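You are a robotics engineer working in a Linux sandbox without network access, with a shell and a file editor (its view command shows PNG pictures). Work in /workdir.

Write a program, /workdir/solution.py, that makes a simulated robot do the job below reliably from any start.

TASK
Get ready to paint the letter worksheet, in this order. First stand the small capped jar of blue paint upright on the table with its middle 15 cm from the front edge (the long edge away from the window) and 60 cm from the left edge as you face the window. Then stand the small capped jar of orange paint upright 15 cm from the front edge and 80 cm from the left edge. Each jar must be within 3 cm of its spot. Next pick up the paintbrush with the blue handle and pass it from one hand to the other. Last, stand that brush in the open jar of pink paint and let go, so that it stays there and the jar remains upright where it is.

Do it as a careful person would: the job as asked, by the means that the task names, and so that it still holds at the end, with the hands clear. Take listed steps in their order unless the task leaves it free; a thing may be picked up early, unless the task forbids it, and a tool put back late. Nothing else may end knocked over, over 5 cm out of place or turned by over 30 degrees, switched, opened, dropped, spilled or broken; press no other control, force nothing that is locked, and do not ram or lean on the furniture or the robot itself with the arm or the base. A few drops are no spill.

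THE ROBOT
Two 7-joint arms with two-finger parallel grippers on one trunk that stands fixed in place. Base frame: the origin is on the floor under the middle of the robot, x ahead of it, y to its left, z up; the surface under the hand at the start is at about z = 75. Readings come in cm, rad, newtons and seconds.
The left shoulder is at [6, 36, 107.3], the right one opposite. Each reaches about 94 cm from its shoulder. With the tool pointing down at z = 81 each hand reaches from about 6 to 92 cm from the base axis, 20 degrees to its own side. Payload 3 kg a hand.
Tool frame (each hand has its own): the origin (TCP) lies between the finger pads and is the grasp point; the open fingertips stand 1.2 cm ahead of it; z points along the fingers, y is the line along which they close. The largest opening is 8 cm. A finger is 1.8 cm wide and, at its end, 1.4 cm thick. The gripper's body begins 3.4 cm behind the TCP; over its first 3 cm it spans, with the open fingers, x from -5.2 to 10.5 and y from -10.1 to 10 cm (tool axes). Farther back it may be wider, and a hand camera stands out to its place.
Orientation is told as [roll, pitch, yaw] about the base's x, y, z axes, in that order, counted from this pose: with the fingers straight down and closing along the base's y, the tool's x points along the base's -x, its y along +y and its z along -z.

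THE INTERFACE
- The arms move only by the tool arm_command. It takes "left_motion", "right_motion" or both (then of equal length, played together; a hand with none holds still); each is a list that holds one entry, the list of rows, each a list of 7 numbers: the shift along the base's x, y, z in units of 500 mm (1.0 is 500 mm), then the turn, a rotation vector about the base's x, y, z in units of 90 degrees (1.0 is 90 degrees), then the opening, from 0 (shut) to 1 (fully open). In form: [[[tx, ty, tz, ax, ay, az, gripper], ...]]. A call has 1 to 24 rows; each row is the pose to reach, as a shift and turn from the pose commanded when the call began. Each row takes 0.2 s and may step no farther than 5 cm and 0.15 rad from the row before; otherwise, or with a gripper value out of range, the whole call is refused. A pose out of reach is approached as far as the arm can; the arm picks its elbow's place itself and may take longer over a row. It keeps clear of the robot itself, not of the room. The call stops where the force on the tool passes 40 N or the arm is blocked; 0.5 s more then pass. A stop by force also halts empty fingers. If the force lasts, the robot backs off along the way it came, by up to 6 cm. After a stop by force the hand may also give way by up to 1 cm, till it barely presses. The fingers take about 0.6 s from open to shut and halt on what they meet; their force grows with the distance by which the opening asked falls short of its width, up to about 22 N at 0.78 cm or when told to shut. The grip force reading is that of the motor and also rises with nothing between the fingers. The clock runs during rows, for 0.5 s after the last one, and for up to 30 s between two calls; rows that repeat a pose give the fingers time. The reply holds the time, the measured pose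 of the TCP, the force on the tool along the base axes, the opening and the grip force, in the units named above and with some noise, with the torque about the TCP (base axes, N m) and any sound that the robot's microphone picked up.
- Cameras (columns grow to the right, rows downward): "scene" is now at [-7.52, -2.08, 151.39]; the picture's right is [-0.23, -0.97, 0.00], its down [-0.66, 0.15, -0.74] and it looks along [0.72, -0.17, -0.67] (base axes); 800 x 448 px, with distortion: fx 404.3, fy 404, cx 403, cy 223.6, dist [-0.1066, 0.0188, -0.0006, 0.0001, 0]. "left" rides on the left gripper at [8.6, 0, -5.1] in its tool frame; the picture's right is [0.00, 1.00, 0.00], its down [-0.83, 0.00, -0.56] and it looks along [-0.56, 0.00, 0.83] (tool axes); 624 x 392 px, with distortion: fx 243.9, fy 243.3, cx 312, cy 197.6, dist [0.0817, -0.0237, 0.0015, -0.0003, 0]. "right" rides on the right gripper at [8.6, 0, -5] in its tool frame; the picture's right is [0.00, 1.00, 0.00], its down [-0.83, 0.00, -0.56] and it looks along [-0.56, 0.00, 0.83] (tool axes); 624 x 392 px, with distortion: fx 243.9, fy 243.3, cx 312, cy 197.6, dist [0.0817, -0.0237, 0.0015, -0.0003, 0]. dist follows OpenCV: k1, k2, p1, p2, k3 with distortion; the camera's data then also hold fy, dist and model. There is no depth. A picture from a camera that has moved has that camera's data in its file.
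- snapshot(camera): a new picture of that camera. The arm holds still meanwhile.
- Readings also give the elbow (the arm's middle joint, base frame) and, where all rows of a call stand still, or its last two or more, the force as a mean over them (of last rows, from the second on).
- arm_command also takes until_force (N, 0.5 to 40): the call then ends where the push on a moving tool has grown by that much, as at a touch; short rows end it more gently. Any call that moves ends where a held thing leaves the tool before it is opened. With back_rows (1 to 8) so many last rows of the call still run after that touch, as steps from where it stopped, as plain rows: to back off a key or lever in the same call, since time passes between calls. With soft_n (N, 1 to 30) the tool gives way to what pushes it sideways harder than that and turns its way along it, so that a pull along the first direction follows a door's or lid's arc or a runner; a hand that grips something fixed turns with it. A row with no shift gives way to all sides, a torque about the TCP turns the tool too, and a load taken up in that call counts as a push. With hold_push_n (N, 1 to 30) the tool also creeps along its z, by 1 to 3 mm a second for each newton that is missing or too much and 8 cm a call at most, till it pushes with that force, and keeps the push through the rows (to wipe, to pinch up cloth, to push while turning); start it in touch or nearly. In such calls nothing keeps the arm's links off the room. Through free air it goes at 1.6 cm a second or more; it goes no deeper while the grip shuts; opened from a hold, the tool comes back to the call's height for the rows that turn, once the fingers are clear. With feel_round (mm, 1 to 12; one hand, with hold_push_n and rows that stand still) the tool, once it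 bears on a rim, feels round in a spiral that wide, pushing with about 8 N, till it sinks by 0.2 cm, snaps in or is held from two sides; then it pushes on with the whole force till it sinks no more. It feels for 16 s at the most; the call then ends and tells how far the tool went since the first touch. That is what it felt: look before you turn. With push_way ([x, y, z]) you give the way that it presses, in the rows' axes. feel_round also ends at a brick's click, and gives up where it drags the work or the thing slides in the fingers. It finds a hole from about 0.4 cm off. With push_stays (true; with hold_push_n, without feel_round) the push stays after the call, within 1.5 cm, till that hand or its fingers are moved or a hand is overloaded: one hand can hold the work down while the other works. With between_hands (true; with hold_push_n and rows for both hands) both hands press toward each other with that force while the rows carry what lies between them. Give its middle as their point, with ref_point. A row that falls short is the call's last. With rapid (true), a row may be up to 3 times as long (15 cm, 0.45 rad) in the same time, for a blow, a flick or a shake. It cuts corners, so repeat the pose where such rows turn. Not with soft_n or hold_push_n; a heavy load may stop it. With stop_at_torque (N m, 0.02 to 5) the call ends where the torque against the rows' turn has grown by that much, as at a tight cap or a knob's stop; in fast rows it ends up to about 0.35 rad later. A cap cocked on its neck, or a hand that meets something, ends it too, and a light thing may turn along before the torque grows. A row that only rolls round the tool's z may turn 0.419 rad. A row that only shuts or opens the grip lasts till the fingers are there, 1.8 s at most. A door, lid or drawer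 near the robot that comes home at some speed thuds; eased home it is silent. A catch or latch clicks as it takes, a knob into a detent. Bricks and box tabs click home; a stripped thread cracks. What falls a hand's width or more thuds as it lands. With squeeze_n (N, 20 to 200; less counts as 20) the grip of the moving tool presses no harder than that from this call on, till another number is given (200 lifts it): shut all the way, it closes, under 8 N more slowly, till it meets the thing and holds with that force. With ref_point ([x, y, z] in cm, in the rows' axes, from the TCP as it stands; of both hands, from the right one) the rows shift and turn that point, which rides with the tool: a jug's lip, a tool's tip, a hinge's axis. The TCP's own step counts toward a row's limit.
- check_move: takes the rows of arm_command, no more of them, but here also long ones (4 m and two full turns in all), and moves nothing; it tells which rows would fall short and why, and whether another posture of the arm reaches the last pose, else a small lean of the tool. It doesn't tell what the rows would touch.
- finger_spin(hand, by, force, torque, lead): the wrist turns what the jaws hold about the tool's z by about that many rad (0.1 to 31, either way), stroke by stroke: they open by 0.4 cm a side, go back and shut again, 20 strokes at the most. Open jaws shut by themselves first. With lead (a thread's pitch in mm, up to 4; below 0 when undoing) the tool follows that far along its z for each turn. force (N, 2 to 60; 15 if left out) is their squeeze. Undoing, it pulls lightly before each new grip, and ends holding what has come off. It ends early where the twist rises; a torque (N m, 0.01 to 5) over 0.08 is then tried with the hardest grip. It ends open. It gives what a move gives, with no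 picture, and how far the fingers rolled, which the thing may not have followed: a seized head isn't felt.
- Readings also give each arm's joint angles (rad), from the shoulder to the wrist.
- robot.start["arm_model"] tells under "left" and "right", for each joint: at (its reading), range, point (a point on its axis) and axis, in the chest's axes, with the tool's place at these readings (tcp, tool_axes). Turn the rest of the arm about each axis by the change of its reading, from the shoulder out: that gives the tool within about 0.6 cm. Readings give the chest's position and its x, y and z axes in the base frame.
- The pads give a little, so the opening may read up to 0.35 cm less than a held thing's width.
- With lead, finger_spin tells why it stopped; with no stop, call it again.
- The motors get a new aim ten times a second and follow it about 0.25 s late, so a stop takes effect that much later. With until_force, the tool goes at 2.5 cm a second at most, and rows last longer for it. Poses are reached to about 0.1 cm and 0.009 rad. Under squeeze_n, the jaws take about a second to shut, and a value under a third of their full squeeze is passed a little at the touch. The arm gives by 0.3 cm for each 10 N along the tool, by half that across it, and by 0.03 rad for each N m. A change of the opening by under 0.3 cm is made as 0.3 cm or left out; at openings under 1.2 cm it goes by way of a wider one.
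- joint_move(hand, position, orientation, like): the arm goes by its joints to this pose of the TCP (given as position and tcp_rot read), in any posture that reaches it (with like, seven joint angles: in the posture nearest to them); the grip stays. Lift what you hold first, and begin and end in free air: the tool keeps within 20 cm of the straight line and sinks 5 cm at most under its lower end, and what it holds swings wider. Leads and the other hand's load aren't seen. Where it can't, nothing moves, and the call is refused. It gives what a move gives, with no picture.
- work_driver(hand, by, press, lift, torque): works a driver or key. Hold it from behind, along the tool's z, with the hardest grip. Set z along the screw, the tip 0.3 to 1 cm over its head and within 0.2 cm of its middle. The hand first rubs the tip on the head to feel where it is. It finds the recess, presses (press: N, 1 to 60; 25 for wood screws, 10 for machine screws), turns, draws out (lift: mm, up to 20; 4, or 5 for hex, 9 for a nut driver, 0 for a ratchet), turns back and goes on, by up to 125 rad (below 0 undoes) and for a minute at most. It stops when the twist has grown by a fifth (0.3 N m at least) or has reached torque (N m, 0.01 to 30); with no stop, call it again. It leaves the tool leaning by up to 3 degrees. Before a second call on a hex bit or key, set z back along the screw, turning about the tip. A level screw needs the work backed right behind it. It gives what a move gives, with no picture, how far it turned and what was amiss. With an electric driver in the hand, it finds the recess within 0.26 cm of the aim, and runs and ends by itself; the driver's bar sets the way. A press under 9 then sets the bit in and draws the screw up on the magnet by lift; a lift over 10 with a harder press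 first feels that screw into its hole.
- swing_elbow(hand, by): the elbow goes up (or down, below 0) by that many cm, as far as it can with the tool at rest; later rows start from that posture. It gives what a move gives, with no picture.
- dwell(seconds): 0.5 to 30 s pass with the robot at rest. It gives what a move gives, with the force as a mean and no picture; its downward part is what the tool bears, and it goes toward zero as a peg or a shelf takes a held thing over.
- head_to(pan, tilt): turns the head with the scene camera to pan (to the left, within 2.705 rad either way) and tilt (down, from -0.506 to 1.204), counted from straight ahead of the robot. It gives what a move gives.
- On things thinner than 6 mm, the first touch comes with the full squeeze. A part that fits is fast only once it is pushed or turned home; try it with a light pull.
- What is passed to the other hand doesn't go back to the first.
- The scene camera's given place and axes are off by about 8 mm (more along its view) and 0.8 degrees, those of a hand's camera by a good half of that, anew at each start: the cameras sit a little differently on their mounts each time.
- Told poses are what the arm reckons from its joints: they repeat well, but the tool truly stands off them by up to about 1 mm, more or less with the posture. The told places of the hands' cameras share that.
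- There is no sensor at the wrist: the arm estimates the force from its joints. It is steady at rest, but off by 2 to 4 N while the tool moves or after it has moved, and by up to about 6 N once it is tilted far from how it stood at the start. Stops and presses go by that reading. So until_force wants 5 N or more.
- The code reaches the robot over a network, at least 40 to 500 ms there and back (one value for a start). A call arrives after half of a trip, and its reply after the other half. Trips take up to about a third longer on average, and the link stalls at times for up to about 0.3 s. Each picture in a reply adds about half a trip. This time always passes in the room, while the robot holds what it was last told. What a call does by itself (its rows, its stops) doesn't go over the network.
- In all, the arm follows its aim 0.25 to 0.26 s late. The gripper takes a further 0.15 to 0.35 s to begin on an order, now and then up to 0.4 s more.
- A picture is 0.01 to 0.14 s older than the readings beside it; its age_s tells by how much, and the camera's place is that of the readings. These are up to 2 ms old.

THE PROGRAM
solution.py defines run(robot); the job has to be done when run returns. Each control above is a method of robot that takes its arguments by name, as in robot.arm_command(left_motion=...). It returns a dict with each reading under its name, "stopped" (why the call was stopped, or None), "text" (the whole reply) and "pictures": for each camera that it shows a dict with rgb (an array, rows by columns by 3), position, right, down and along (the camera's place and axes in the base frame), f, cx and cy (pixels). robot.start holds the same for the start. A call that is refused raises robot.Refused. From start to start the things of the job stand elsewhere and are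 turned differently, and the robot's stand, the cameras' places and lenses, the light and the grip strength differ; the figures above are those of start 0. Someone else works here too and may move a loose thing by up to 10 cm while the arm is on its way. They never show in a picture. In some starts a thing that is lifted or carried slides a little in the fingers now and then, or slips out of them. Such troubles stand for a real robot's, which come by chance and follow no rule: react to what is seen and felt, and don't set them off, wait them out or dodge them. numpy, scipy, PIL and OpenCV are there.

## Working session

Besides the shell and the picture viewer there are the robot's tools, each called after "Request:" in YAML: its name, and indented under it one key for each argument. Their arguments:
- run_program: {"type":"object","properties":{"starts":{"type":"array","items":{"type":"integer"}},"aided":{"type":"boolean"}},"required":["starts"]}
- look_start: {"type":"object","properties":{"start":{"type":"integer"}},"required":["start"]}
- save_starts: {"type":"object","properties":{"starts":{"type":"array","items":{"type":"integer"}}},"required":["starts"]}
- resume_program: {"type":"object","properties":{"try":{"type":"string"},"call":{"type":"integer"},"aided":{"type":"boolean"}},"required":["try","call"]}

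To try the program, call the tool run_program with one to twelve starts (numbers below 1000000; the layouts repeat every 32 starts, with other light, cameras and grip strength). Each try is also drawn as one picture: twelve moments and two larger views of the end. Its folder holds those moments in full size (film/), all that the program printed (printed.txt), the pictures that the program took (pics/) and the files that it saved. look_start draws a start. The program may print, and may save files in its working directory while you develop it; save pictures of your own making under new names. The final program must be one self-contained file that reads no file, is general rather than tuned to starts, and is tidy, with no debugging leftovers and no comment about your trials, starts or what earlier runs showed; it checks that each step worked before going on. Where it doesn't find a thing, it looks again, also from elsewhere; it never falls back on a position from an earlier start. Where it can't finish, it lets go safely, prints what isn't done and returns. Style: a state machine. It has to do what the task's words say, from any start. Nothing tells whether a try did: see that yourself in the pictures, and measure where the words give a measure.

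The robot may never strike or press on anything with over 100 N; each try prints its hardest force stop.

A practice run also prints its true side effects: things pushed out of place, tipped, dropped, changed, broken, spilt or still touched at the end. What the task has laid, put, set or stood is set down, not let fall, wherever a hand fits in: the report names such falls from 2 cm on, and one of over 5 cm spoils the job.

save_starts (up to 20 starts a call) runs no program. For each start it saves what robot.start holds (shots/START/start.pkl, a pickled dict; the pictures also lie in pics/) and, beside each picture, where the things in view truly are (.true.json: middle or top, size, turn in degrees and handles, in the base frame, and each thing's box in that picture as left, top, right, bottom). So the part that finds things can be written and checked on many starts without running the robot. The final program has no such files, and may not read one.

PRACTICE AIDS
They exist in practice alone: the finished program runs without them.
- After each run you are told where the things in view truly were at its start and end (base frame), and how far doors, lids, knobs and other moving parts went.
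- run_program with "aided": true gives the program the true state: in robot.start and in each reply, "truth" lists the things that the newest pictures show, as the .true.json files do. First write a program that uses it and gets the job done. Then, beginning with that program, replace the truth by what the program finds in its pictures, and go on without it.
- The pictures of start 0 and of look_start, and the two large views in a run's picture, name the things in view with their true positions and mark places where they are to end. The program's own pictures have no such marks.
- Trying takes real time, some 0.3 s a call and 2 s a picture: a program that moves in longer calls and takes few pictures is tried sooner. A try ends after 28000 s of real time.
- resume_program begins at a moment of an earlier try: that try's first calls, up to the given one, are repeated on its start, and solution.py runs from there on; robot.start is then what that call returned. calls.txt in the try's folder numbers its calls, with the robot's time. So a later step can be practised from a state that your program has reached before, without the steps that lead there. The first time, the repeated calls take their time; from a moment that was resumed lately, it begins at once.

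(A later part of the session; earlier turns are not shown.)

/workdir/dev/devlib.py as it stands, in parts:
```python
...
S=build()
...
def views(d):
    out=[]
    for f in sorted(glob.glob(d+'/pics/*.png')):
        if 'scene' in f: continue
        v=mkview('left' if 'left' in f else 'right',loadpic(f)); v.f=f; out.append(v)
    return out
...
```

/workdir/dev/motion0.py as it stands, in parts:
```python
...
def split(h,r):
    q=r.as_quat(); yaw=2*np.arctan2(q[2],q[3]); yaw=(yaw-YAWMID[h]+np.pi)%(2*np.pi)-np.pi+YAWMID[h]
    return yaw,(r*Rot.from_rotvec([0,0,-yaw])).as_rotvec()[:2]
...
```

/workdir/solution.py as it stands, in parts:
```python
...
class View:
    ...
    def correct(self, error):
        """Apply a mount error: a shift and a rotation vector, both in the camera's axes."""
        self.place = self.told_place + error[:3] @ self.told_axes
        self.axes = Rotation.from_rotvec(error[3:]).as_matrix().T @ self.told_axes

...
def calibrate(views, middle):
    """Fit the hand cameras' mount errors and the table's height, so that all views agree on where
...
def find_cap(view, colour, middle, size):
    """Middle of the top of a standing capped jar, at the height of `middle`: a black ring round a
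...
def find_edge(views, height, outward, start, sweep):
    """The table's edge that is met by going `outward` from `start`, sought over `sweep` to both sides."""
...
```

Request:
run_program:
  starts: [112,113,114,115,116,117,118,119,120,121]

```text
start 112: the program ran to its end; ended at 295 s after 114 calls; force stops 0; side effects: none; picture: runs/026_start112/film.png
truly, at the start (base frame, cm): 
truly, at the end (base frame, cm): 
The job is done.

start 113: the program ran to its end; ended at 273 s after 113 calls; force stops 0; side effects: none; picture: runs/026_start113/film.png
truly, at the start (base frame, cm): 
truly, at the end (base frame, cm): paint jar middle [44.1, 11.8, 76.8], turned -56.0 degrees; painting table top [70.0, 0.0, 75.0], turned -90.0 degrees; paint jar middle [44.2, -8.2, 76.8], turned 148.0 degrees; round brush middle [70.4, 10.0, 83.2], turned -22.0 degrees; paint jar middle [73.9, 8.5, 76.8], turned -91.0 degrees; number block middle [59.5, 49.2, 76.7], turned -78.0 degrees; number block middle [59.9, 43.0, 76.7], turned -93.0 degrees; number block middle [59.9, 55.4, 76.7], turned -95.0 degrees; letter block middle [66.0, 43.6, 76.7], turned -86.0 degrees; letter block middle [66.4, 49.8, 76.7], turned -99.0 degrees; crayon middle [63.0, 35.5, 75.4], turned 3.0 degrees; letter block middle [66.0, 56.0, 76.7], turned -83.0 degrees; shape worksheet middle [67.5, -50.0, 75.0], its own corners [[56.5, -35.5, 75.0], [57.5, -65.2, 75.0], [78.5, -64.5, 75.0], [77.5, -34.8, 75.0]], 100% lying open; crayon middle [63.6, 33.1, 75.4], turned -4.0 degrees; crayon middle [63.0, 30.7, 75.4], turned 2.0 degrees; crayon middle [63.6, 28.3, 75.4], turned -2.0 degrees
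The job is done.

start 114: the program ran to its end; ended at 304 s after 114 calls; force stops 0; side effects: none; picture: runs/026_start114/film.png
truly, at the start (base frame, cm): 
truly, at the end (base frame, cm): paint jar middle [39.2, 21.7, 76.8], turned -55.0 degrees; painting table top [65.0, 10.0, 75.0], turned -90.0 degrees; paint jar middle [39.2, 1.6, 76.8], turned 148.0 degrees; round brush middle [66.9, 18.8, 83.2], turned -16.0 degrees; paint jar middle [70.6, 17.7, 76.8], turned 136.0 degrees; number block middle [54.9, 53.0, 76.7], turned -93.0 degrees; number block middle [54.5, 59.2, 76.7], turned -78.0 degrees; crayon middle [58.0, 45.5, 75.4], turned 3.0 degrees; crayon middle [58.6, 43.1, 75.4], turned -4.0 degrees; crayon middle [58.0, 40.7, 75.4], turned 2.0 degrees; letter block middle [61.0, 53.6, 76.7], turned -86.0 degrees; crayon middle [58.6, 38.3, 75.4], turned -2.0 degrees; number block middle [54.9, 65.4, 76.7], turned -95.0 degrees; shape worksheet middle [62.5, -40.0, 75.0], its own corners [[51.5, -25.5, 75.0], [52.5, -55.2, 75.0], [73.5, -54.5, 75.0], [72.5, -24.8, 75.0]], 100% lying open; letter block middle [61.4, 59.8, 76.7], turned -99.0 degrees; jar cap middle [39.2, 21.7, 78.3], turned -55.0 degrees
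The job is done.

start 115: the program ran to its end; ended at 284 s after 113 calls; force stops 0; side effects: none; picture: runs/026_start115/film.png
truly, at the start (base frame, cm): 
truly, at the end (base frame, cm): paint jar middle [44.2, 16.7, 76.8], turned -55.0 degrees; painting table top [70.0, 5.0, 75.0], turned -90.0 degrees; paint jar middle [44.2, -3.3, 76.8], turned 148.0 degrees; round brush middle [70.5, 14.7, 83.2], turned -18.0 degrees; paint jar middle [74.1, 13.5, 76.8], turned -90.0 degrees; number block middle [59.9, 48.0, 76.7], turned -93.0 degrees; number block middle [59.5, 54.2, 76.7], turned -78.0 degrees; number block middle [59.9, 60.4, 76.7], turned -95.0 degrees; crayon middle [63.0, 40.5, 75.4], turned 3.0 degrees; letter block middle [66.0, 48.6, 76.7], turned -86.0 degrees; crayon middle [63.6, 38.1, 75.4], turned -4.0 degrees; crayon middle [63.0, 35.7, 75.4], turned 2.0 degrees; shape worksheet middle [67.5, -45.0, 75.0], its own corners [[56.5, -30.5, 75.0], [57.5, -60.2, 75.0], [78.5, -59.5, 75.0], [77.5, -29.8, 75.0]], 100% lying open; letter block middle [66.4, 54.8, 76.7], turned -99.0 degrees; crayon middle [63.6, 33.3, 75.4], turned -2.0 degrees; letter block middle [66.0, 61.0, 76.7], turned -83.0 degrees
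The job is done.

start 116: the program ran to its end; ended at 274 s after 112 calls; force stops 0; side effects: none; picture: runs/026_start116/film.png
truly, at the start (base frame, cm): 
truly, at the end (base frame, cm): paint jar middle [44.2, 16.8, 76.8], turned -55.0 degrees; painting table top [70.0, 5.0, 75.0], turned -90.0 degrees; paint jar middle [44.2, -3.3, 76.8], turned 148.0 degrees; round brush middle [70.3, 14.9, 83.2], turned -18.0 degrees; paint jar middle [73.9, 13.7, 76.8], turned -90.0 degrees; number block middle [59.9, 48.0, 76.7], turned -93.0 degrees; number block middle [59.5, 54.2, 76.7], turned -78.0 degrees; number block middle [59.9, 60.4, 76.7], turned -95.0 degrees; crayon middle [63.0, 40.5, 75.4], turned 3.0 degrees; letter block middle [66.0, 48.6, 76.7], turned -86.0 degrees; crayon middle [63.6, 38.1, 75.4], turned -4.0 degrees; crayon middle [63.0, 35.7, 75.4], turned 2.0 degrees; shape worksheet middle [67.5, -45.0, 75.0], its own corners [[56.5, -30.5, 75.0], [57.5, -60.2, 75.0], [78.5, -59.5, 75.0], [77.5, -29.8, 75.0]], 100% lying open; letter block middle [66.4, 54.8, 76.7], turned -99.0 degrees; crayon middle [63.6, 33.3, 75.4], turned -2.0 degrees; letter block middle [66.0, 61.0, 76.7], turned -83.0 degrees
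The job is done.

start 117: the program ran to its end; ended at 291 s after 114 calls; force stops 0; side effects: none; picture: runs/026_start117/film.png
truly, at the start (base frame, cm): 
truly, at the end (base frame, cm): paint jar middle [44.2, 21.9, 76.8], turned -55.0 degrees; painting table top [70.0, 10.0, 75.0], turned -90.0 degrees; paint jar middle [44.2, 1.8, 76.8], turned 147.0 degrees; round brush middle [70.6, 19.6, 83.2], turned -13.0 degrees; paint jar middle [74.3, 18.7, 76.8], turned -89.0 degrees; number block middle [59.9, 53.0, 76.7], turned -93.0 degrees; number block middle [59.5, 59.2, 76.7], turned -78.0 degrees; crayon middle [63.0, 45.5, 75.4], turned 3.0 degrees; jar cap middle [44.2, 21.9, 78.3], turned -55.0 degrees; crayon middle [63.6, 43.1, 75.4], turned -4.0 degrees; crayon middle [63.0, 40.7, 75.4], turned 2.0 degrees; number block middle [59.9, 65.4, 76.7], turned -95.0 degrees; crayon middle [63.6, 38.3, 75.4], turned -2.0 degrees; letter block middle [66.0, 53.6, 76.7], turned -86.0 degrees; shape worksheet middle [67.5, -40.0, 75.0], its own corners [[56.5, -25.5, 75.0], [57.5, -55.2, 75.0], [78.5, -54.5, 75.0], [77.5, -24.8, 75.0]], 100% lying open; letter block middle [66.4, 59.8, 76.7], turned -99.0 degrees
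The job is done.

start 118: the program ran to its end; ended at 331 s after 114 calls; force stops 0; side effects: none; picture: runs/026_start118/film.png
truly, at the start (base frame, cm): 
truly, at the end (base frame, cm): paint jar middle [44.0, 16.9, 76.8], turned -54.0 degrees; painting table top [70.0, 5.0, 75.0], turned -90.0 degrees; paint jar middle [44.1, -3.2, 76.8], turned 148.0 degrees; round brush middle [70.4, 14.7, 83.2], turned -18.0 degrees; paint jar middle [74.1, 13.5, 76.8], turned -89.0 degrees; number block middle [59.9, 48.0, 76.7], turned -93.0 degrees; number block middle [59.5, 54.2, 76.7], turned -78.0 degrees; number block middle [59.9, 60.4, 76.7], turned -95.0 degrees; crayon middle [63.0, 40.5, 75.4], turned 3.0 degrees; letter block middle [66.0, 48.6, 76.7], turned -86.0 degrees; crayon middle [63.6, 38.1, 75.4], turned -4.0 degrees; crayon middle [63.0, 35.7, 75.4], turned 2.0 degrees; shape worksheet middle [67.5, -45.0, 75.0], its own corners [[56.5, -30.5, 75.0], [57.5, -60.2, 75.0], [78.5, -59.5, 75.0], [77.5, -29.8, 75.0]], 100% lying open; letter block middle [66.4, 54.8, 76.7], turned -99.0 degrees; crayon middle [63.6, 33.3, 75.4], turned -2.0 degrees; letter block middle [66.0, 61.0, 76.7], turned -83.0 degrees
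The job is done.

start 119: the program ran to its end; ended at 312 s after 114 calls; force stops 0; side effects: none; picture: runs/026_start119/film.png
truly, at the start (base frame, cm): 
truly, at the end (base frame, cm): paint jar middle [39.3, 16.8, 76.8], turned -55.0 degrees; painting table top [65.0, 5.0, 75.0], turned -90.0 degrees; paint jar middle [39.2, -3.1, 76.8], turned 148.0 degrees; round brush middle [65.5, 14.9, 83.2], turned -20.0 degrees; paint jar middle [69.0, 13.5, 76.8], turned -90.0 degrees; number block middle [54.9, 48.0, 76.7], turned -93.0 degrees; number block middle [54.5, 54.2, 76.7], turned -78.0 degrees; number block middle [54.9, 60.4, 76.7], turned -95.0 degrees; crayon middle [58.0, 40.5, 75.4], turned 3.0 degrees; letter block middle [61.0, 48.6, 76.7], turned -86.0 degrees; crayon middle [58.6, 38.1, 75.4], turned -4.0 degrees; letter block middle [61.4, 54.8, 76.7], turned -99.0 degrees; shape worksheet middle [62.5, -45.0, 75.0], its own corners [[51.5, -30.5, 75.0], [52.5, -60.2, 75.0], [73.5, -59.5, 75.0], [72.5, -29.8, 75.0]], 100% lying open; crayon middle [58.0, 35.7, 75.4], turned 2.0 degrees; letter block middle [61.0, 61.0, 76.7], turned -83.0 degrees; crayon middle [58.6, 33.3, 75.4], turned -2.0 degrees
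The job is done.

start 120: the program ran to its end; ended at 280 s after 113 calls; force stops 0; side effects: none; picture: runs/026_start120/film.png
truly, at the start (base frame, cm): 
truly, at the end (base frame, cm): paint jar middle [44.0, 16.9, 76.8], turned -55.0 degrees; painting table top [70.0, 5.0, 75.0], turned -90.0 degrees; paint jar middle [44.1, -3.1, 76.8], turned 148.0 degrees; round brush middle [70.4, 14.8, 83.2], turned -18.0 degrees; paint jar middle [74.0, 13.6, 76.8], turned -89.0 degrees; number block middle [59.9, 48.0, 76.7], turned -93.0 degrees; number block middle [59.5, 54.2, 76.7], turned -78.0 degrees; number block middle [59.9, 60.4, 76.7], turned -95.0 degrees; crayon middle [63.0, 40.5, 75.4], turned 3.0 degrees; letter block middle [66.0, 48.6, 76.7], turned -86.0 degrees; crayon middle [63.6, 38.1, 75.4], turned -4.0 degrees; crayon middle [63.0, 35.7, 75.4], turned 2.0 degrees; letter block middle [66.4, 54.8, 76.7], turned -99.0 degrees; shape worksheet middle [67.5, -45.0, 75.0], its own corners [[56.5, -30.5, 75.0], [57.5, -60.2, 75.0], [78.5, -59.5, 75.0], [77.5, -29.8, 75.0]], 100% lying open; crayon middle [63.6, 33.3, 75.4], turned -2.0 degrees; letter block middle [66.0, 61.0, 76.7], turned -83.0 degrees
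The job is done.

start 121: the program ran to its end; ended at 295 s after 114 calls; force stops 0; side effects: none; picture: runs/026_start121/film.png
truly, at the start (base frame, cm): 
truly, at the end (base frame, cm): paint jar middle [44.1, 21.8, 76.8], turned -55.0 degrees; painting table top [70.0, 10.0, 75.0], turned -90.0 degrees; paint jar middle [44.1, 1.8, 76.8], turned 148.0 degrees; round brush middle [70.4, 19.5, 83.3], turned -15.0 degrees; paint jar middle [74.0, 18.4, 76.8], turned -91.0 degrees; number block middle [59.9, 53.0, 76.7], turned -93.0 degrees; number block middle [59.5, 59.2, 76.7], turned -78.0 degrees; crayon middle [63.0, 45.5, 75.4], turned 3.0 degrees; jar cap middle [44.1, 21.8, 78.3], turned -55.0 degrees; crayon middle [63.6, 43.1, 75.4], turned -4.0 degrees; crayon middle [63.0, 40.7, 75.4], turned 2.0 degrees; number block middle [59.9, 65.4, 76.7], turned -95.0 degrees; crayon middle [63.6, 38.3, 75.4], turned -2.0 degrees; letter block middle [66.0, 53.6, 76.7], turned -86.0 degrees; shape worksheet middle [67.5, -40.0, 75.0], its own corners [[56.5, -25.5, 75.0], [57.5, -55.2, 75.0], [78.5, -54.5, 75.0], [77.5, -24.8, 75.0]], 100% lying open; letter block middle [66.4, 59.8, 76.7], turned -99.0 degrees
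The job is done.
```

View /workdir/runs/026_start112/film.png

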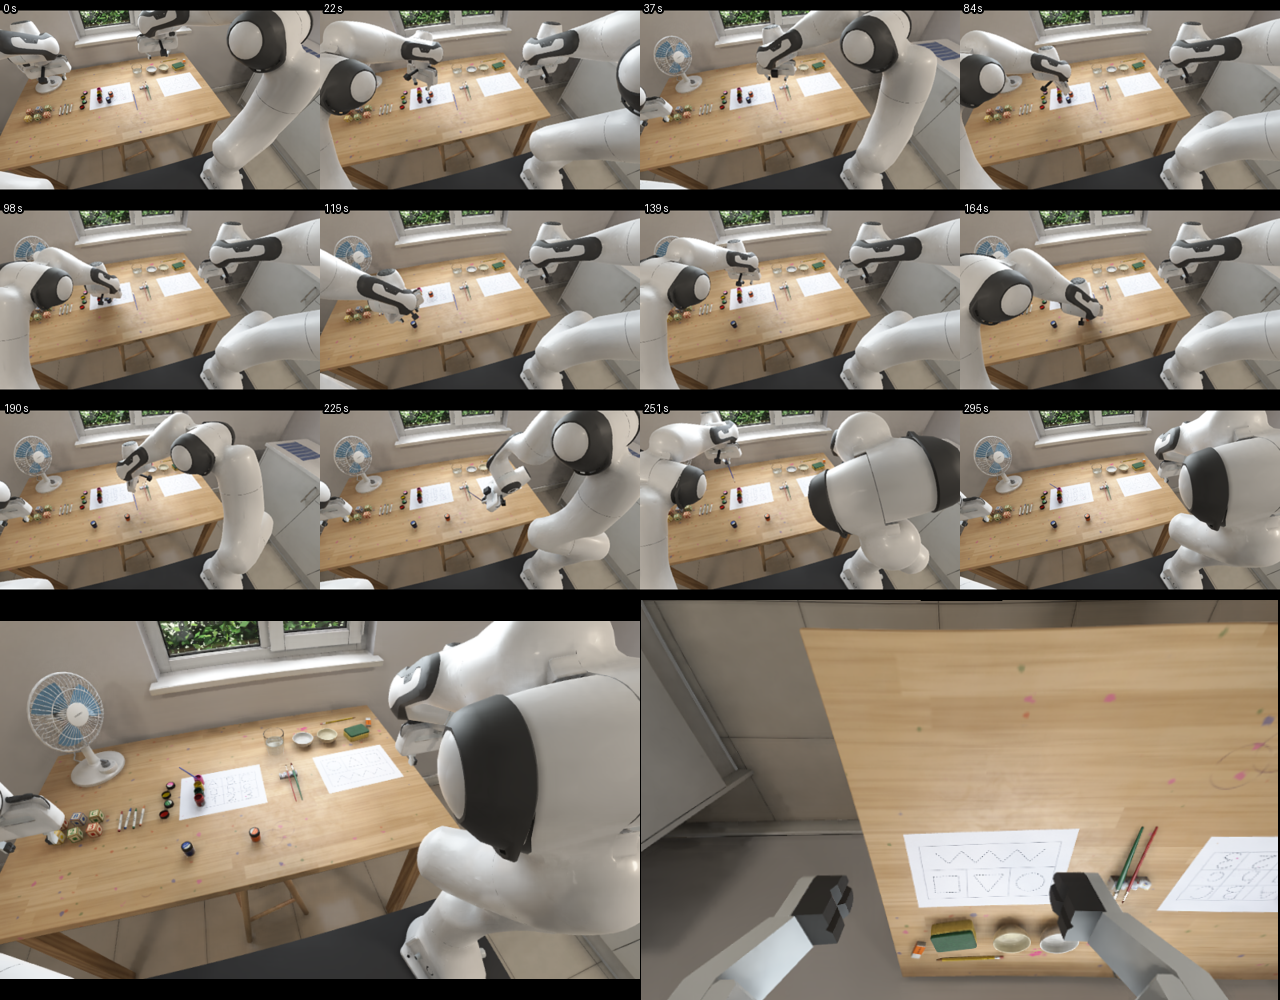

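Request:
run_program:
  starts: [122,123,124,125,126,127,128,129,130,131]

```text
start 122: the program ran to its end; ended at 320 s after 113 calls; force stops 0; side effects: none; picture: runs/027_start122/film.png
truly, at the start (base frame, cm): 
truly, at the end (base frame, cm): 
The job is done.

start 123: the program ran to its end; ended at 305 s after 112 calls; force stops 0; side effects: none; picture: runs/027_start123/film.png
truly, at the start (base frame, cm): 
truly, at the end (base frame, cm): paint jar middle [44.2, 11.6, 76.8], turned -56.0 degrees; painting table top [70.0, 0.0, 75.0], turned -90.0 degrees; paint jar middle [44.2, -8.4, 76.8], turned 148.0 degrees; round brush middle [70.5, 10.1, 83.2], turned -22.0 degrees; paint jar middle [74.0, 8.6, 76.8], turned -89.0 degrees; number block middle [59.5, 49.2, 76.7], turned -78.0 degrees; number block middle [59.9, 43.0, 76.7], turned -93.0 degrees; number block middle [59.9, 55.4, 76.7], turned -95.0 degrees; letter block middle [66.0, 43.6, 76.7], turned -86.0 degrees; letter block middle [66.4, 49.8, 76.7], turned -99.0 degrees; crayon middle [63.0, 35.5, 75.4], turned 3.0 degrees; letter block middle [66.0, 56.0, 76.7], turned -83.0 degrees; shape worksheet middle [67.5, -50.0, 75.0], its own corners [[56.5, -35.5, 75.0], [57.5, -65.2, 75.0], [78.5, -64.5, 75.0], [77.5, -34.8, 75.0]], 100% lying open; crayon middle [63.6, 33.1, 75.4], turned -4.0 degrees; crayon middle [63.0, 30.7, 75.4], turned 2.0 degrees; crayon middle [63.6, 28.3, 75.4], turned -2.0 degrees
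The job is done.

start 124: the program ran to its end; ended at 268 s after 113 calls; force stops 0; side effects: none; picture: runs/027_start124/film.png
truly, at the start (base frame, cm): 
truly, at the end (base frame, cm): paint jar middle [39.1, 16.5, 76.8], turned -55.0 degrees; painting table top [65.0, 5.0, 75.0], turned -90.0 degrees; paint jar middle [39.2, -3.4, 76.8], turned 148.0 degrees; round brush middle [65.6, 14.7, 83.2], turned -20.0 degrees; paint jar middle [69.2, 13.5, 76.8], turned -90.0 degrees; number block middle [54.9, 48.0, 76.7], turned -93.0 degrees; number block middle [54.5, 54.2, 76.7], turned -78.0 degrees; number block middle [54.9, 60.4, 76.7], turned -95.0 degrees; crayon middle [58.0, 40.5, 75.4], turned 3.0 degrees; letter block middle [61.0, 48.6, 76.7], turned -86.0 degrees; crayon middle [58.6, 38.1, 75.4], turned -4.0 degrees; letter block middle [61.4, 54.8, 76.7], turned -99.0 degrees; shape worksheet middle [62.5, -45.0, 75.0], its own corners [[51.5, -30.5, 75.0], [52.5, -60.2, 75.0], [73.5, -59.5, 75.0], [72.5, -29.8, 75.0]], 100% lying open; crayon middle [58.0, 35.7, 75.4], turned 2.0 degrees; letter block middle [61.0, 61.0, 76.7], turned -83.0 degrees; crayon middle [58.6, 33.3, 75.4], turned -2.0 degrees
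The job is done.

start 125: the program ran to its end; ended at 270 s after 113 calls; force stops 0; side effects: none; picture: runs/027_start125/film.png
truly, at the start (base frame, cm): 
truly, at the end (base frame, cm): paint jar middle [44.2, 16.8, 76.8], turned -55.0 degrees; painting table top [70.0, 5.0, 75.0], turned -90.0 degrees; paint jar middle [44.2, -3.1, 76.8], turned 148.0 degrees; round brush middle [72.2, 13.2, 83.2], turned -20.0 degrees; paint jar middle [75.8, 11.8, 76.8], turned -180.0 degrees; number block middle [59.9, 48.0, 76.7], turned -93.0 degrees; number block middle [59.5, 54.2, 76.7], turned -78.0 degrees; number block middle [59.9, 60.4, 76.7], turned -95.0 degrees; crayon middle [63.0, 40.5, 75.4], turned 3.0 degrees; letter block middle [66.0, 48.6, 76.7], turned -86.0 degrees; crayon middle [63.6, 38.1, 75.4], turned -4.0 degrees; crayon middle [63.0, 35.7, 75.4], turned 2.0 degrees; letter block middle [66.4, 54.8, 76.7], turned -99.0 degrees; shape worksheet middle [67.5, -45.0, 75.0], its own corners [[56.5, -30.5, 75.0], [57.5, -60.2, 75.0], [78.5, -59.5, 75.0], [77.5, -29.8, 75.0]], 100% lying open; crayon middle [63.6, 33.3, 75.4], turned -2.0 degrees; letter block middle [66.0, 61.0, 76.7], turned -83.0 degrees
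The job is done.

start 126: the program ran to its end; ended at 286 s after 113 calls; force stops 0; side effects: none; picture: runs/027_start126/film.png
truly, at the start (base frame, cm): 
truly, at the end (base frame, cm): 
The job is done.

start 127: the program ran to its end; ended at 278 s after 113 calls; force stops 0; side effects: none; picture: runs/027_start127/film.png
truly, at the start (base frame, cm): 
truly, at the end (base frame, cm): 
The job is done.

start 128: the program ran to its end; ended at 312 s after 113 calls; force stops 0; side effects: none; picture: runs/027_start128/film.png
truly, at the start (base frame, cm): 
truly, at the end (base frame, cm): paint jar middle [44.3, 21.8, 76.8], turned -55.0 degrees; painting table top [70.0, 10.0, 75.0], turned -90.0 degrees; paint jar middle [44.2, 1.7, 76.8], turned 148.0 degrees; round brush middle [72.6, 18.9, 83.2], turned -15.0 degrees; paint jar middle [76.2, 17.8, 76.8], turned -130.0 degrees; number block middle [59.9, 53.0, 76.7], turned -93.0 degrees; number block middle [59.5, 59.2, 76.7], turned -78.0 degrees; crayon middle [63.0, 45.5, 75.4], turned 3.0 degrees; jar cap middle [44.3, 21.8, 78.3], turned -55.0 degrees; crayon middle [63.6, 43.1, 75.4], turned -4.0 degrees; crayon middle [63.0, 40.7, 75.4], turned 2.0 degrees; number block middle [59.9, 65.4, 76.7], turned -95.0 degrees; crayon middle [63.6, 38.3, 75.4], turned -2.0 degrees; letter block middle [66.0, 53.6, 76.7], turned -86.0 degrees; shape worksheet middle [67.5, -40.0, 75.0], its own corners [[56.5, -25.5, 75.0], [57.5, -55.2, 75.0], [78.5, -54.5, 75.0], [77.5, -24.8, 75.0]], 100% lying open; letter block middle [66.4, 59.8, 76.7], turned -99.0 degrees
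The job is done.

start 129: the program ran to its end; ended at 293 s after 113 calls; force stops 0; side effects: none; picture: runs/027_start129/film.png
truly, at the start (base frame, cm): 
truly, at the end (base frame, cm): paint jar middle [49.1, 17.0, 76.8], turned -55.0 degrees; painting table top [75.0, 5.0, 75.0], turned -90.0 degrees; paint jar middle [49.0, -3.0, 76.8], turned 148.0 degrees; round brush middle [77.0, 15.5, 83.2], turned -17.0 degrees; paint jar middle [80.7, 14.5, 76.8], turned -86.0 degrees; number block middle [64.9, 48.0, 76.7], turned -93.0 degrees; number block middle [64.5, 54.2, 76.7], turned -78.0 degrees; number block middle [64.9, 60.4, 76.7], turned -95.0 degrees; crayon middle [68.0, 40.5, 75.4], turned 3.0 degrees; jar cap middle [49.1, 17.0, 78.3], turned -55.0 degrees; crayon middle [68.6, 38.1, 75.4], turned -4.0 degrees; letter block middle [71.0, 48.6, 76.7], turned -86.0 degrees; crayon middle [68.0, 35.7, 75.4], turned 2.0 degrees; shape worksheet middle [72.5, -45.0, 75.0], its own corners [[61.5, -30.5, 75.0], [62.5, -60.2, 75.0], [83.5, -59.5, 75.0], [82.5, -29.8, 75.0]], 100% lying open; letter block middle [71.4, 54.8, 76.7], turned -99.0 degrees; crayon middle [68.6, 33.3, 75.4], turned -2.0 degrees
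The job is done.

start 130: the program ran to its end; ended at 340 s after 125 calls; force stops 0; side effects: none; picture: runs/027_start130/film.png
truly, at the start (base frame, cm): 
truly, at the end (base frame, cm): paint jar middle [49.2, 11.8, 76.8], turned -55.0 degrees; painting table top [75.0, 0.0, 75.0], turned -90.0 degrees; paint jar middle [49.4, -8.2, 76.8], turned 152.0 degrees; round brush middle [75.6, 10.0, 83.2], turned -21.0 degrees; paint jar middle [79.1, 8.5, 76.8], turned -91.0 degrees; number block middle [64.5, 49.2, 76.7], turned -78.0 degrees; number block middle [64.9, 43.0, 76.7], turned -93.0 degrees; number block middle [64.9, 55.4, 76.7], turned -95.0 degrees; letter block middle [71.0, 43.6, 76.7], turned -86.0 degrees; letter block middle [71.4, 49.8, 76.7], turned -99.0 degrees; crayon middle [68.0, 35.5, 75.4], turned 3.0 degrees; letter block middle [71.0, 56.0, 76.7], turned -83.0 degrees; shape worksheet middle [72.5, -50.0, 75.0], its own corners [[61.5, -35.5, 75.0], [62.5, -65.2, 75.0], [83.5, -64.5, 75.0], [82.5, -34.8, 75.0]], 100% lying open; crayon middle [68.6, 33.1, 75.4], turned -4.0 degrees; crayon middle [68.0, 30.7, 75.4], turned 2.0 degrees; crayon middle [68.6, 28.3, 75.4], turned -2.0 degrees
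pick_jar: the left hand lost the orange jar
The job is done.

start 131: the program ran to its end; ended at 294 s after 114 calls; force stops 0; side effects: none; picture: runs/027_start131/film.png
truly, at the start (base frame, cm): 
truly, at the end (base frame, cm): paint jar middle [49.1, 16.9, 76.8], turned -54.0 degrees; painting table top [75.0, 5.0, 75.0], turned -90.0 degrees; paint jar middle [49.0, -3.1, 76.8], turned 148.0 degrees; round brush middle [75.5, 14.8, 83.2], turned -17.0 degrees; paint jar middle [79.2, 13.7, 76.8], turned -90.0 degrees; number block middle [64.9, 48.0, 76.7], turned -93.0 degrees; number block middle [64.5, 54.2, 76.7], turned -78.0 degrees; number block middle [64.9, 60.4, 76.7], turned -95.0 degrees; crayon middle [68.0, 40.5, 75.4], turned 3.0 degrees; jar cap middle [49.1, 16.9, 78.3], turned -54.0 degrees; letter block middle [71.0, 48.6, 76.7], turned -86.0 degrees; crayon middle [68.6, 38.1, 75.4], turned -4.0 degrees; crayon middle [68.0, 35.7, 75.4], turned 2.0 degrees; shape worksheet middle [72.5, -45.0, 75.0], its own corners [[61.5, -30.5, 75.0], [62.5, -60.2, 75.0], [83.5, -59.5, 75.0], [82.5, -29.8, 75.0]], 100% lying open; letter block middle [71.4, 54.8, 76.7], turned -99.0 degrees; crayon middle [68.6, 33.3, 75.4], turned -2.0 degrees
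The job is done.
```

View /workdir/runs/027_start122/film.png

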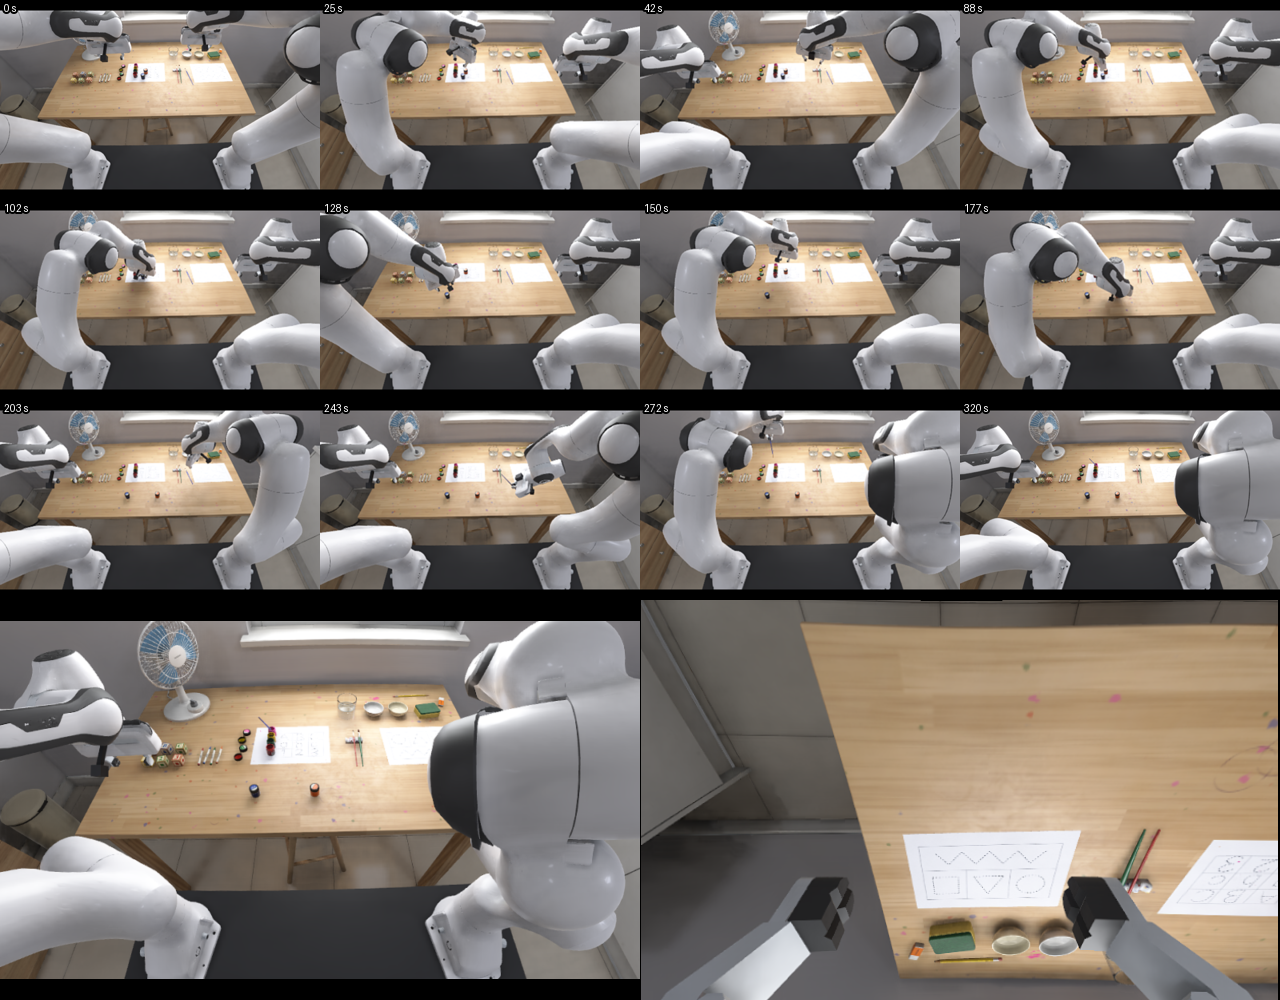

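View /workdir/runs/027_start126/film.png

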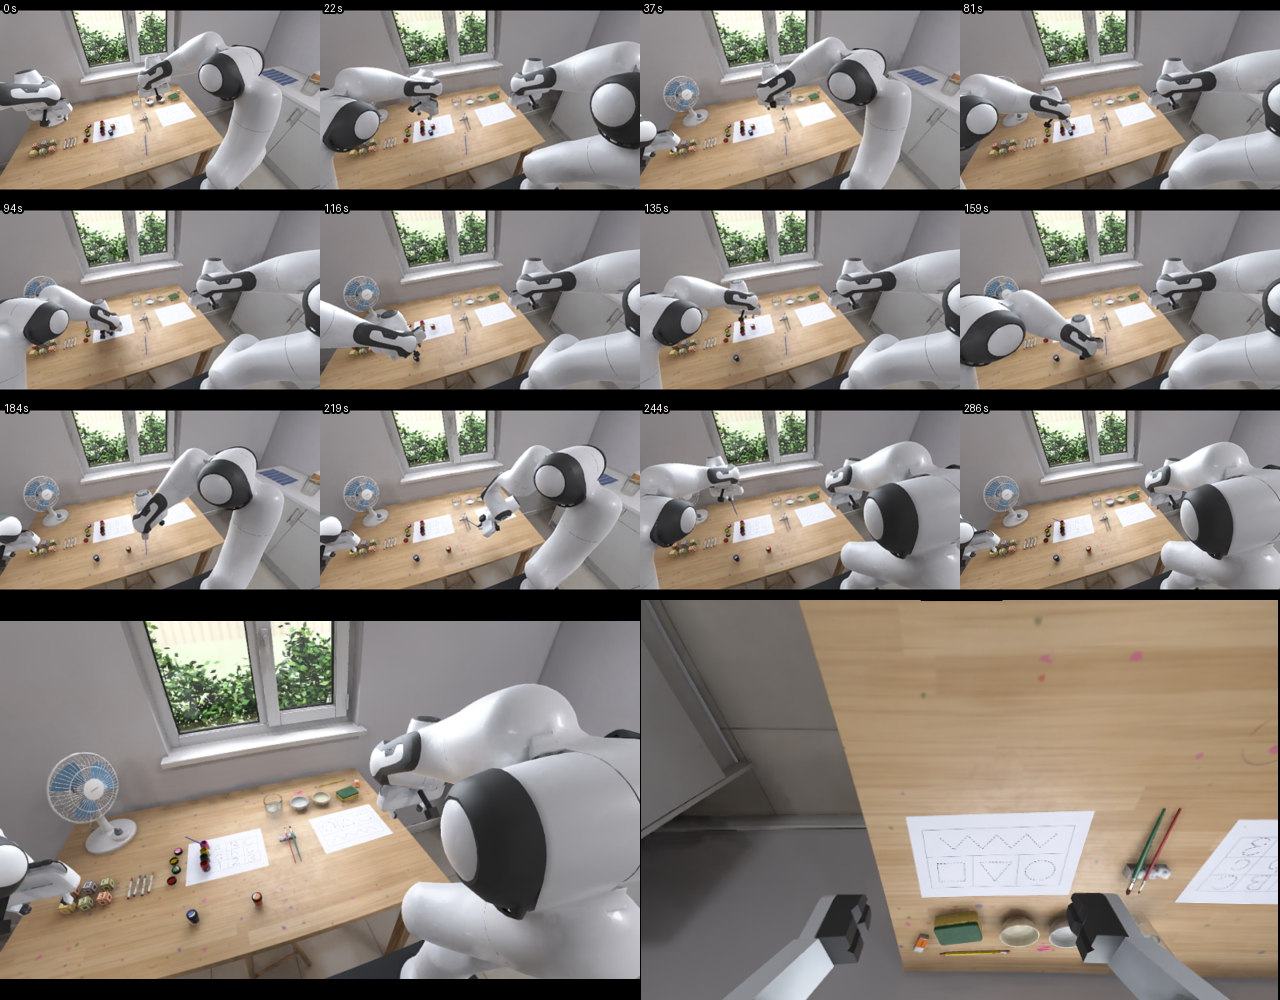

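View /workdir/runs/027_start127/film.png

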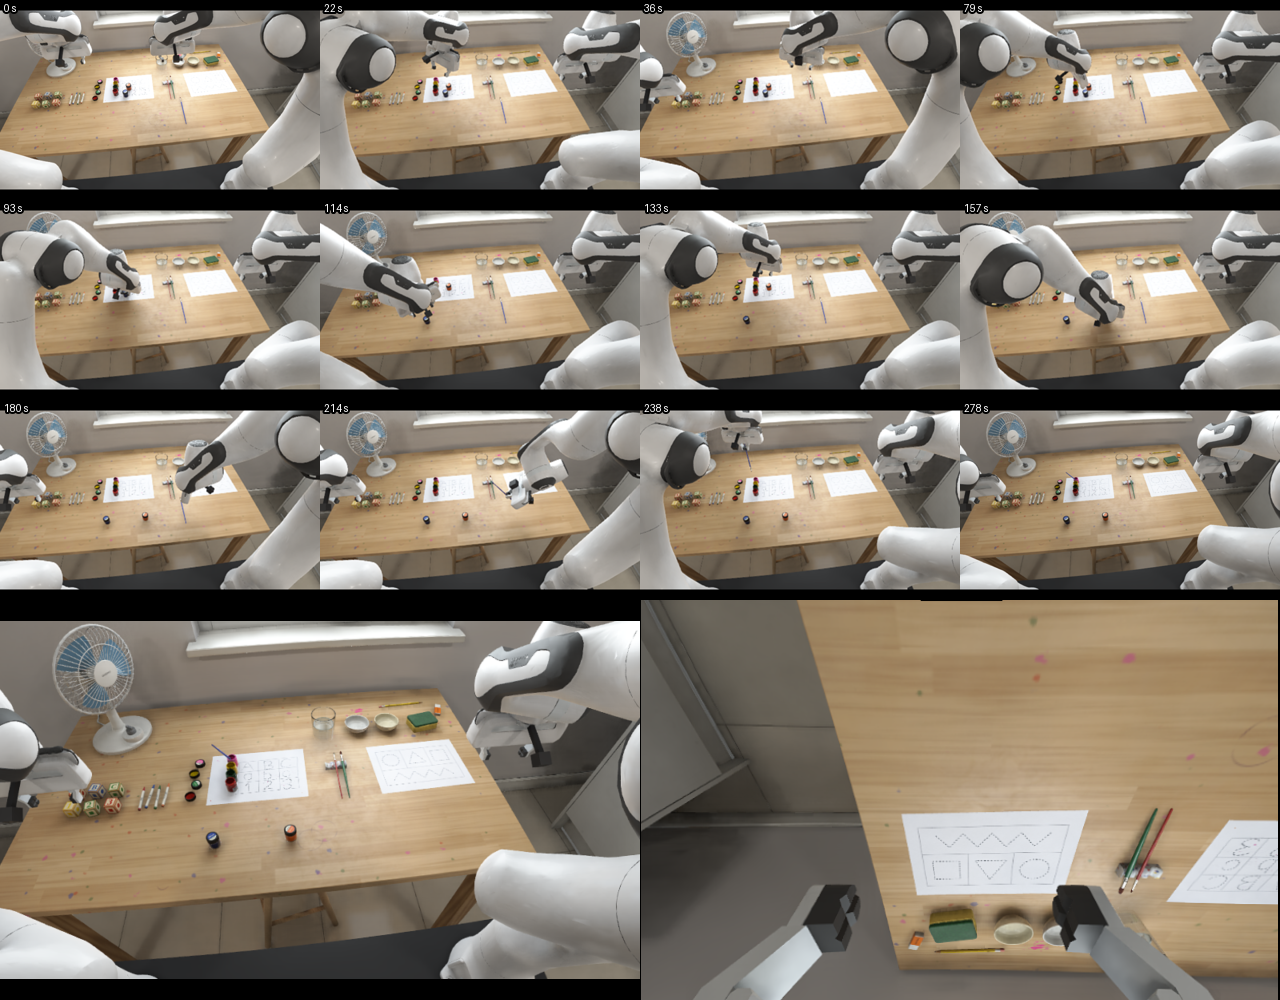

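```bash
cd /workdir; ls runs/027_start122/film; ls runs/027_start122/pics | tail -12; tail -12 runs/027_start122/calls.txt | cut -c1-200; ls shots | head -50; cat dev/devlib.py | head -60
```

```text
00_0s.png
01_25s.png
02_42s.png
03_88s.png
04_102s.png
05_128s.png
06_150s.png
07_177s.png
08_203s.png
09_243s.png
10_272s.png
11_320s.png
121_left.json
121_left.png
126_right.json
126_right.png
127_left.json
127_left.png
132_right.json
132_right.png
137_left.json
137_left.png
139_left.json
139_left.png
102 298.9 s arm_command
103 300.6 s arm_command
104 302.7 s arm_command
105 304.1 s arm_command
106 304.5 s snapshot
107 306.1 s arm_command
108 310.9 s arm_command
109 313.4 s arm_command
110 313.8 s snapshot
111 315.4 s arm_command
112 315.9 s snapshot
113 319.7 s arm_command
0
1
10
11
12
13
14
15
16
17
18
19
2
20
21
22
23
24
25
26
27
28
29
3
30
31
4
40
41
42
43
44
45
46
47
5
6
7
8
9
import sys,glob,json,pickle,types,time,numpy as np,cv2
from geo import loadpic,save,load
def build(parts=('p1_head','p2_pics','p3_find')):
    m=types.ModuleType('S'); exec(compile(''.join(open(f'/workdir/dev/{p}.py').read() for p in parts),'S','exec'),m.__dict__); return m
S=build()
def u8(a): return np.clip(a,0,255).astype(np.uint8)
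def mkview(name,p,gap=8,margin=20):
    v=S.View(name,p)
    if name!='scene':
        c,s=np.cos(.597),np.sin(.597)
        M=np.array([[0,1,0],[-c,0,-s],[-s,0,c]]); T=(M.T@v.told_axes).T; p0=v.told_place-T@S.CAMERA_OFFSET
        v.T,v.p0=T,p0
        for sg in (1,-1):
            pts=np.r_[S.corners((-.9,.9),(gap/2,gap/2+1.4),(1.2,)),S.corners((-1.05,1.05),(gap/2,gap/2+2.7),(-4.,))]*[1,sg,1]
            v.hide(p0+pts@T.T,margin)
    return v
def views(d):
    out=[]
    for f in sorted(glob.glob(d+'/pics/*.png')):
        if 'scene' in f: continue
        v=mkview('left' if 'left' in f else 'right',loadpic(f)); v.f=f; out.append(v)
    return out
SH=build(('p1_head','p2_pics','p3_find','p4_hand'))
def runviews(d):
    """views of a run with true finger masks; v.hands = (left, right), v.n = call number in log"""
    st=pickle.load(open(d+'/state.pkl','rb')); fs=[f for f in sorted(glob.glob(d+'/pics/*.png'),key=lambda f:int(f.split('/')[-1].split('_')[0])) if not f.split('/')[-1].startswith('000')]
    log=[l.split() for l in open(d+'/log.txt')]; ns=[int(l[0]) for l in log if len(l)>1 and l[1]=='snapshot']
    out={}
    for n,f in zip(ns,fs):
        if n not in st['snap']: break
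        out[n]=(f,st['snap'][n],st['err'],st['table'])
    return out
def getview(entry):
    f,r,err,table=entry
    l=types.SimpleNamespace(readings=r); l.hands=[SH.Hand(l,'left'),SH.Hand(l,'right')]
    for h in l.hands: h.mount_error=err[h.name]
    v=l.hands['right' in f.split('/')[-1]].view(loadpic(f)); v.hands=l.hands; v.table=table; v.f=f
    return v
np.set_printoptions(precision=2,suppress=True,linewidth=200)
```

```bash
cd /workdir/dev; cat > meas_end.py <<'EOF'
from devlib import *
for d in ['026_start112','027_start122','027_start126','027_start127','027_start124']:
    vs=views('/workdir/runs/'+d)
    vs.sort(key=lambda v:int(v.f.split('/')[-1].split('_')[0]))
    sv=vs[:11]
    errs,table=S.calibrate(sv,np.array([60.,0,75]))
    for v in vs: v.correct(errs[v.camera])
    e=[S.find_edge(sv,table,-S.X,(48,10),45),S.find_edge(sv,table,S.Y,(55,58),25)]
    out=[]
    for col in ('blue','orange'):
        caps=[S.find_cap(v,col,np.array([45,5,table+S.JAR_HEIGHT]),(30,50)) for v in vs[-2:]]
        c=np.mean([c for c in caps if c is not None],axis=0)
        out.append(f"{col} at {c[:2]} from front {e[0].normal@c-e[0].offset:.1f}, from left {e[1].normal@c-e[1].offset:.1f}")
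    print(d,'; '.join(out))
EOF
python3 meas_end.py; cd /workdir; md5sum solution.py runs/02[567]_start*/solution.py | cut -c1-32 | sort | uniq -c; grep -n -i -E "open\(|pickle|truth|import (os|sys|json)|start [0-9]" solution.py; grep -l "lost\|not\|stopped" runs/02[567]_start*/printed.txt
```

```text
026_start112 blue at [49.16 21.85] from front 15.0, from left 60.0; orange at [49.13  1.79] from front 15.0, from left 80.1
027_start122 blue at [49.2  21.97] from front 15.0, from left 60.0; orange at [49.07  1.85] from front 14.9, from left 80.1
027_start126 blue at [44.1 22.3] from front 15.0, from left 59.8; orange at [44.21  2.05] from front 15.1, from left 80.0
027_start127 blue at [44.24 21.9 ] from front 15.0, from left 60.0; orange at [44.24  1.97] from front 15.0, from left 79.9
027_start124 blue at [38.85 16.55] from front 14.8, from left 60.1; orange at [39.05 -3.41] from front 15.0, from left 80.1
     33 ceb52109e56f8365a5f2b131cd69f03d
runs/025_start100/printed.txt
runs/025_start105/printed.txt
runs/027_start130/printed.txt
```

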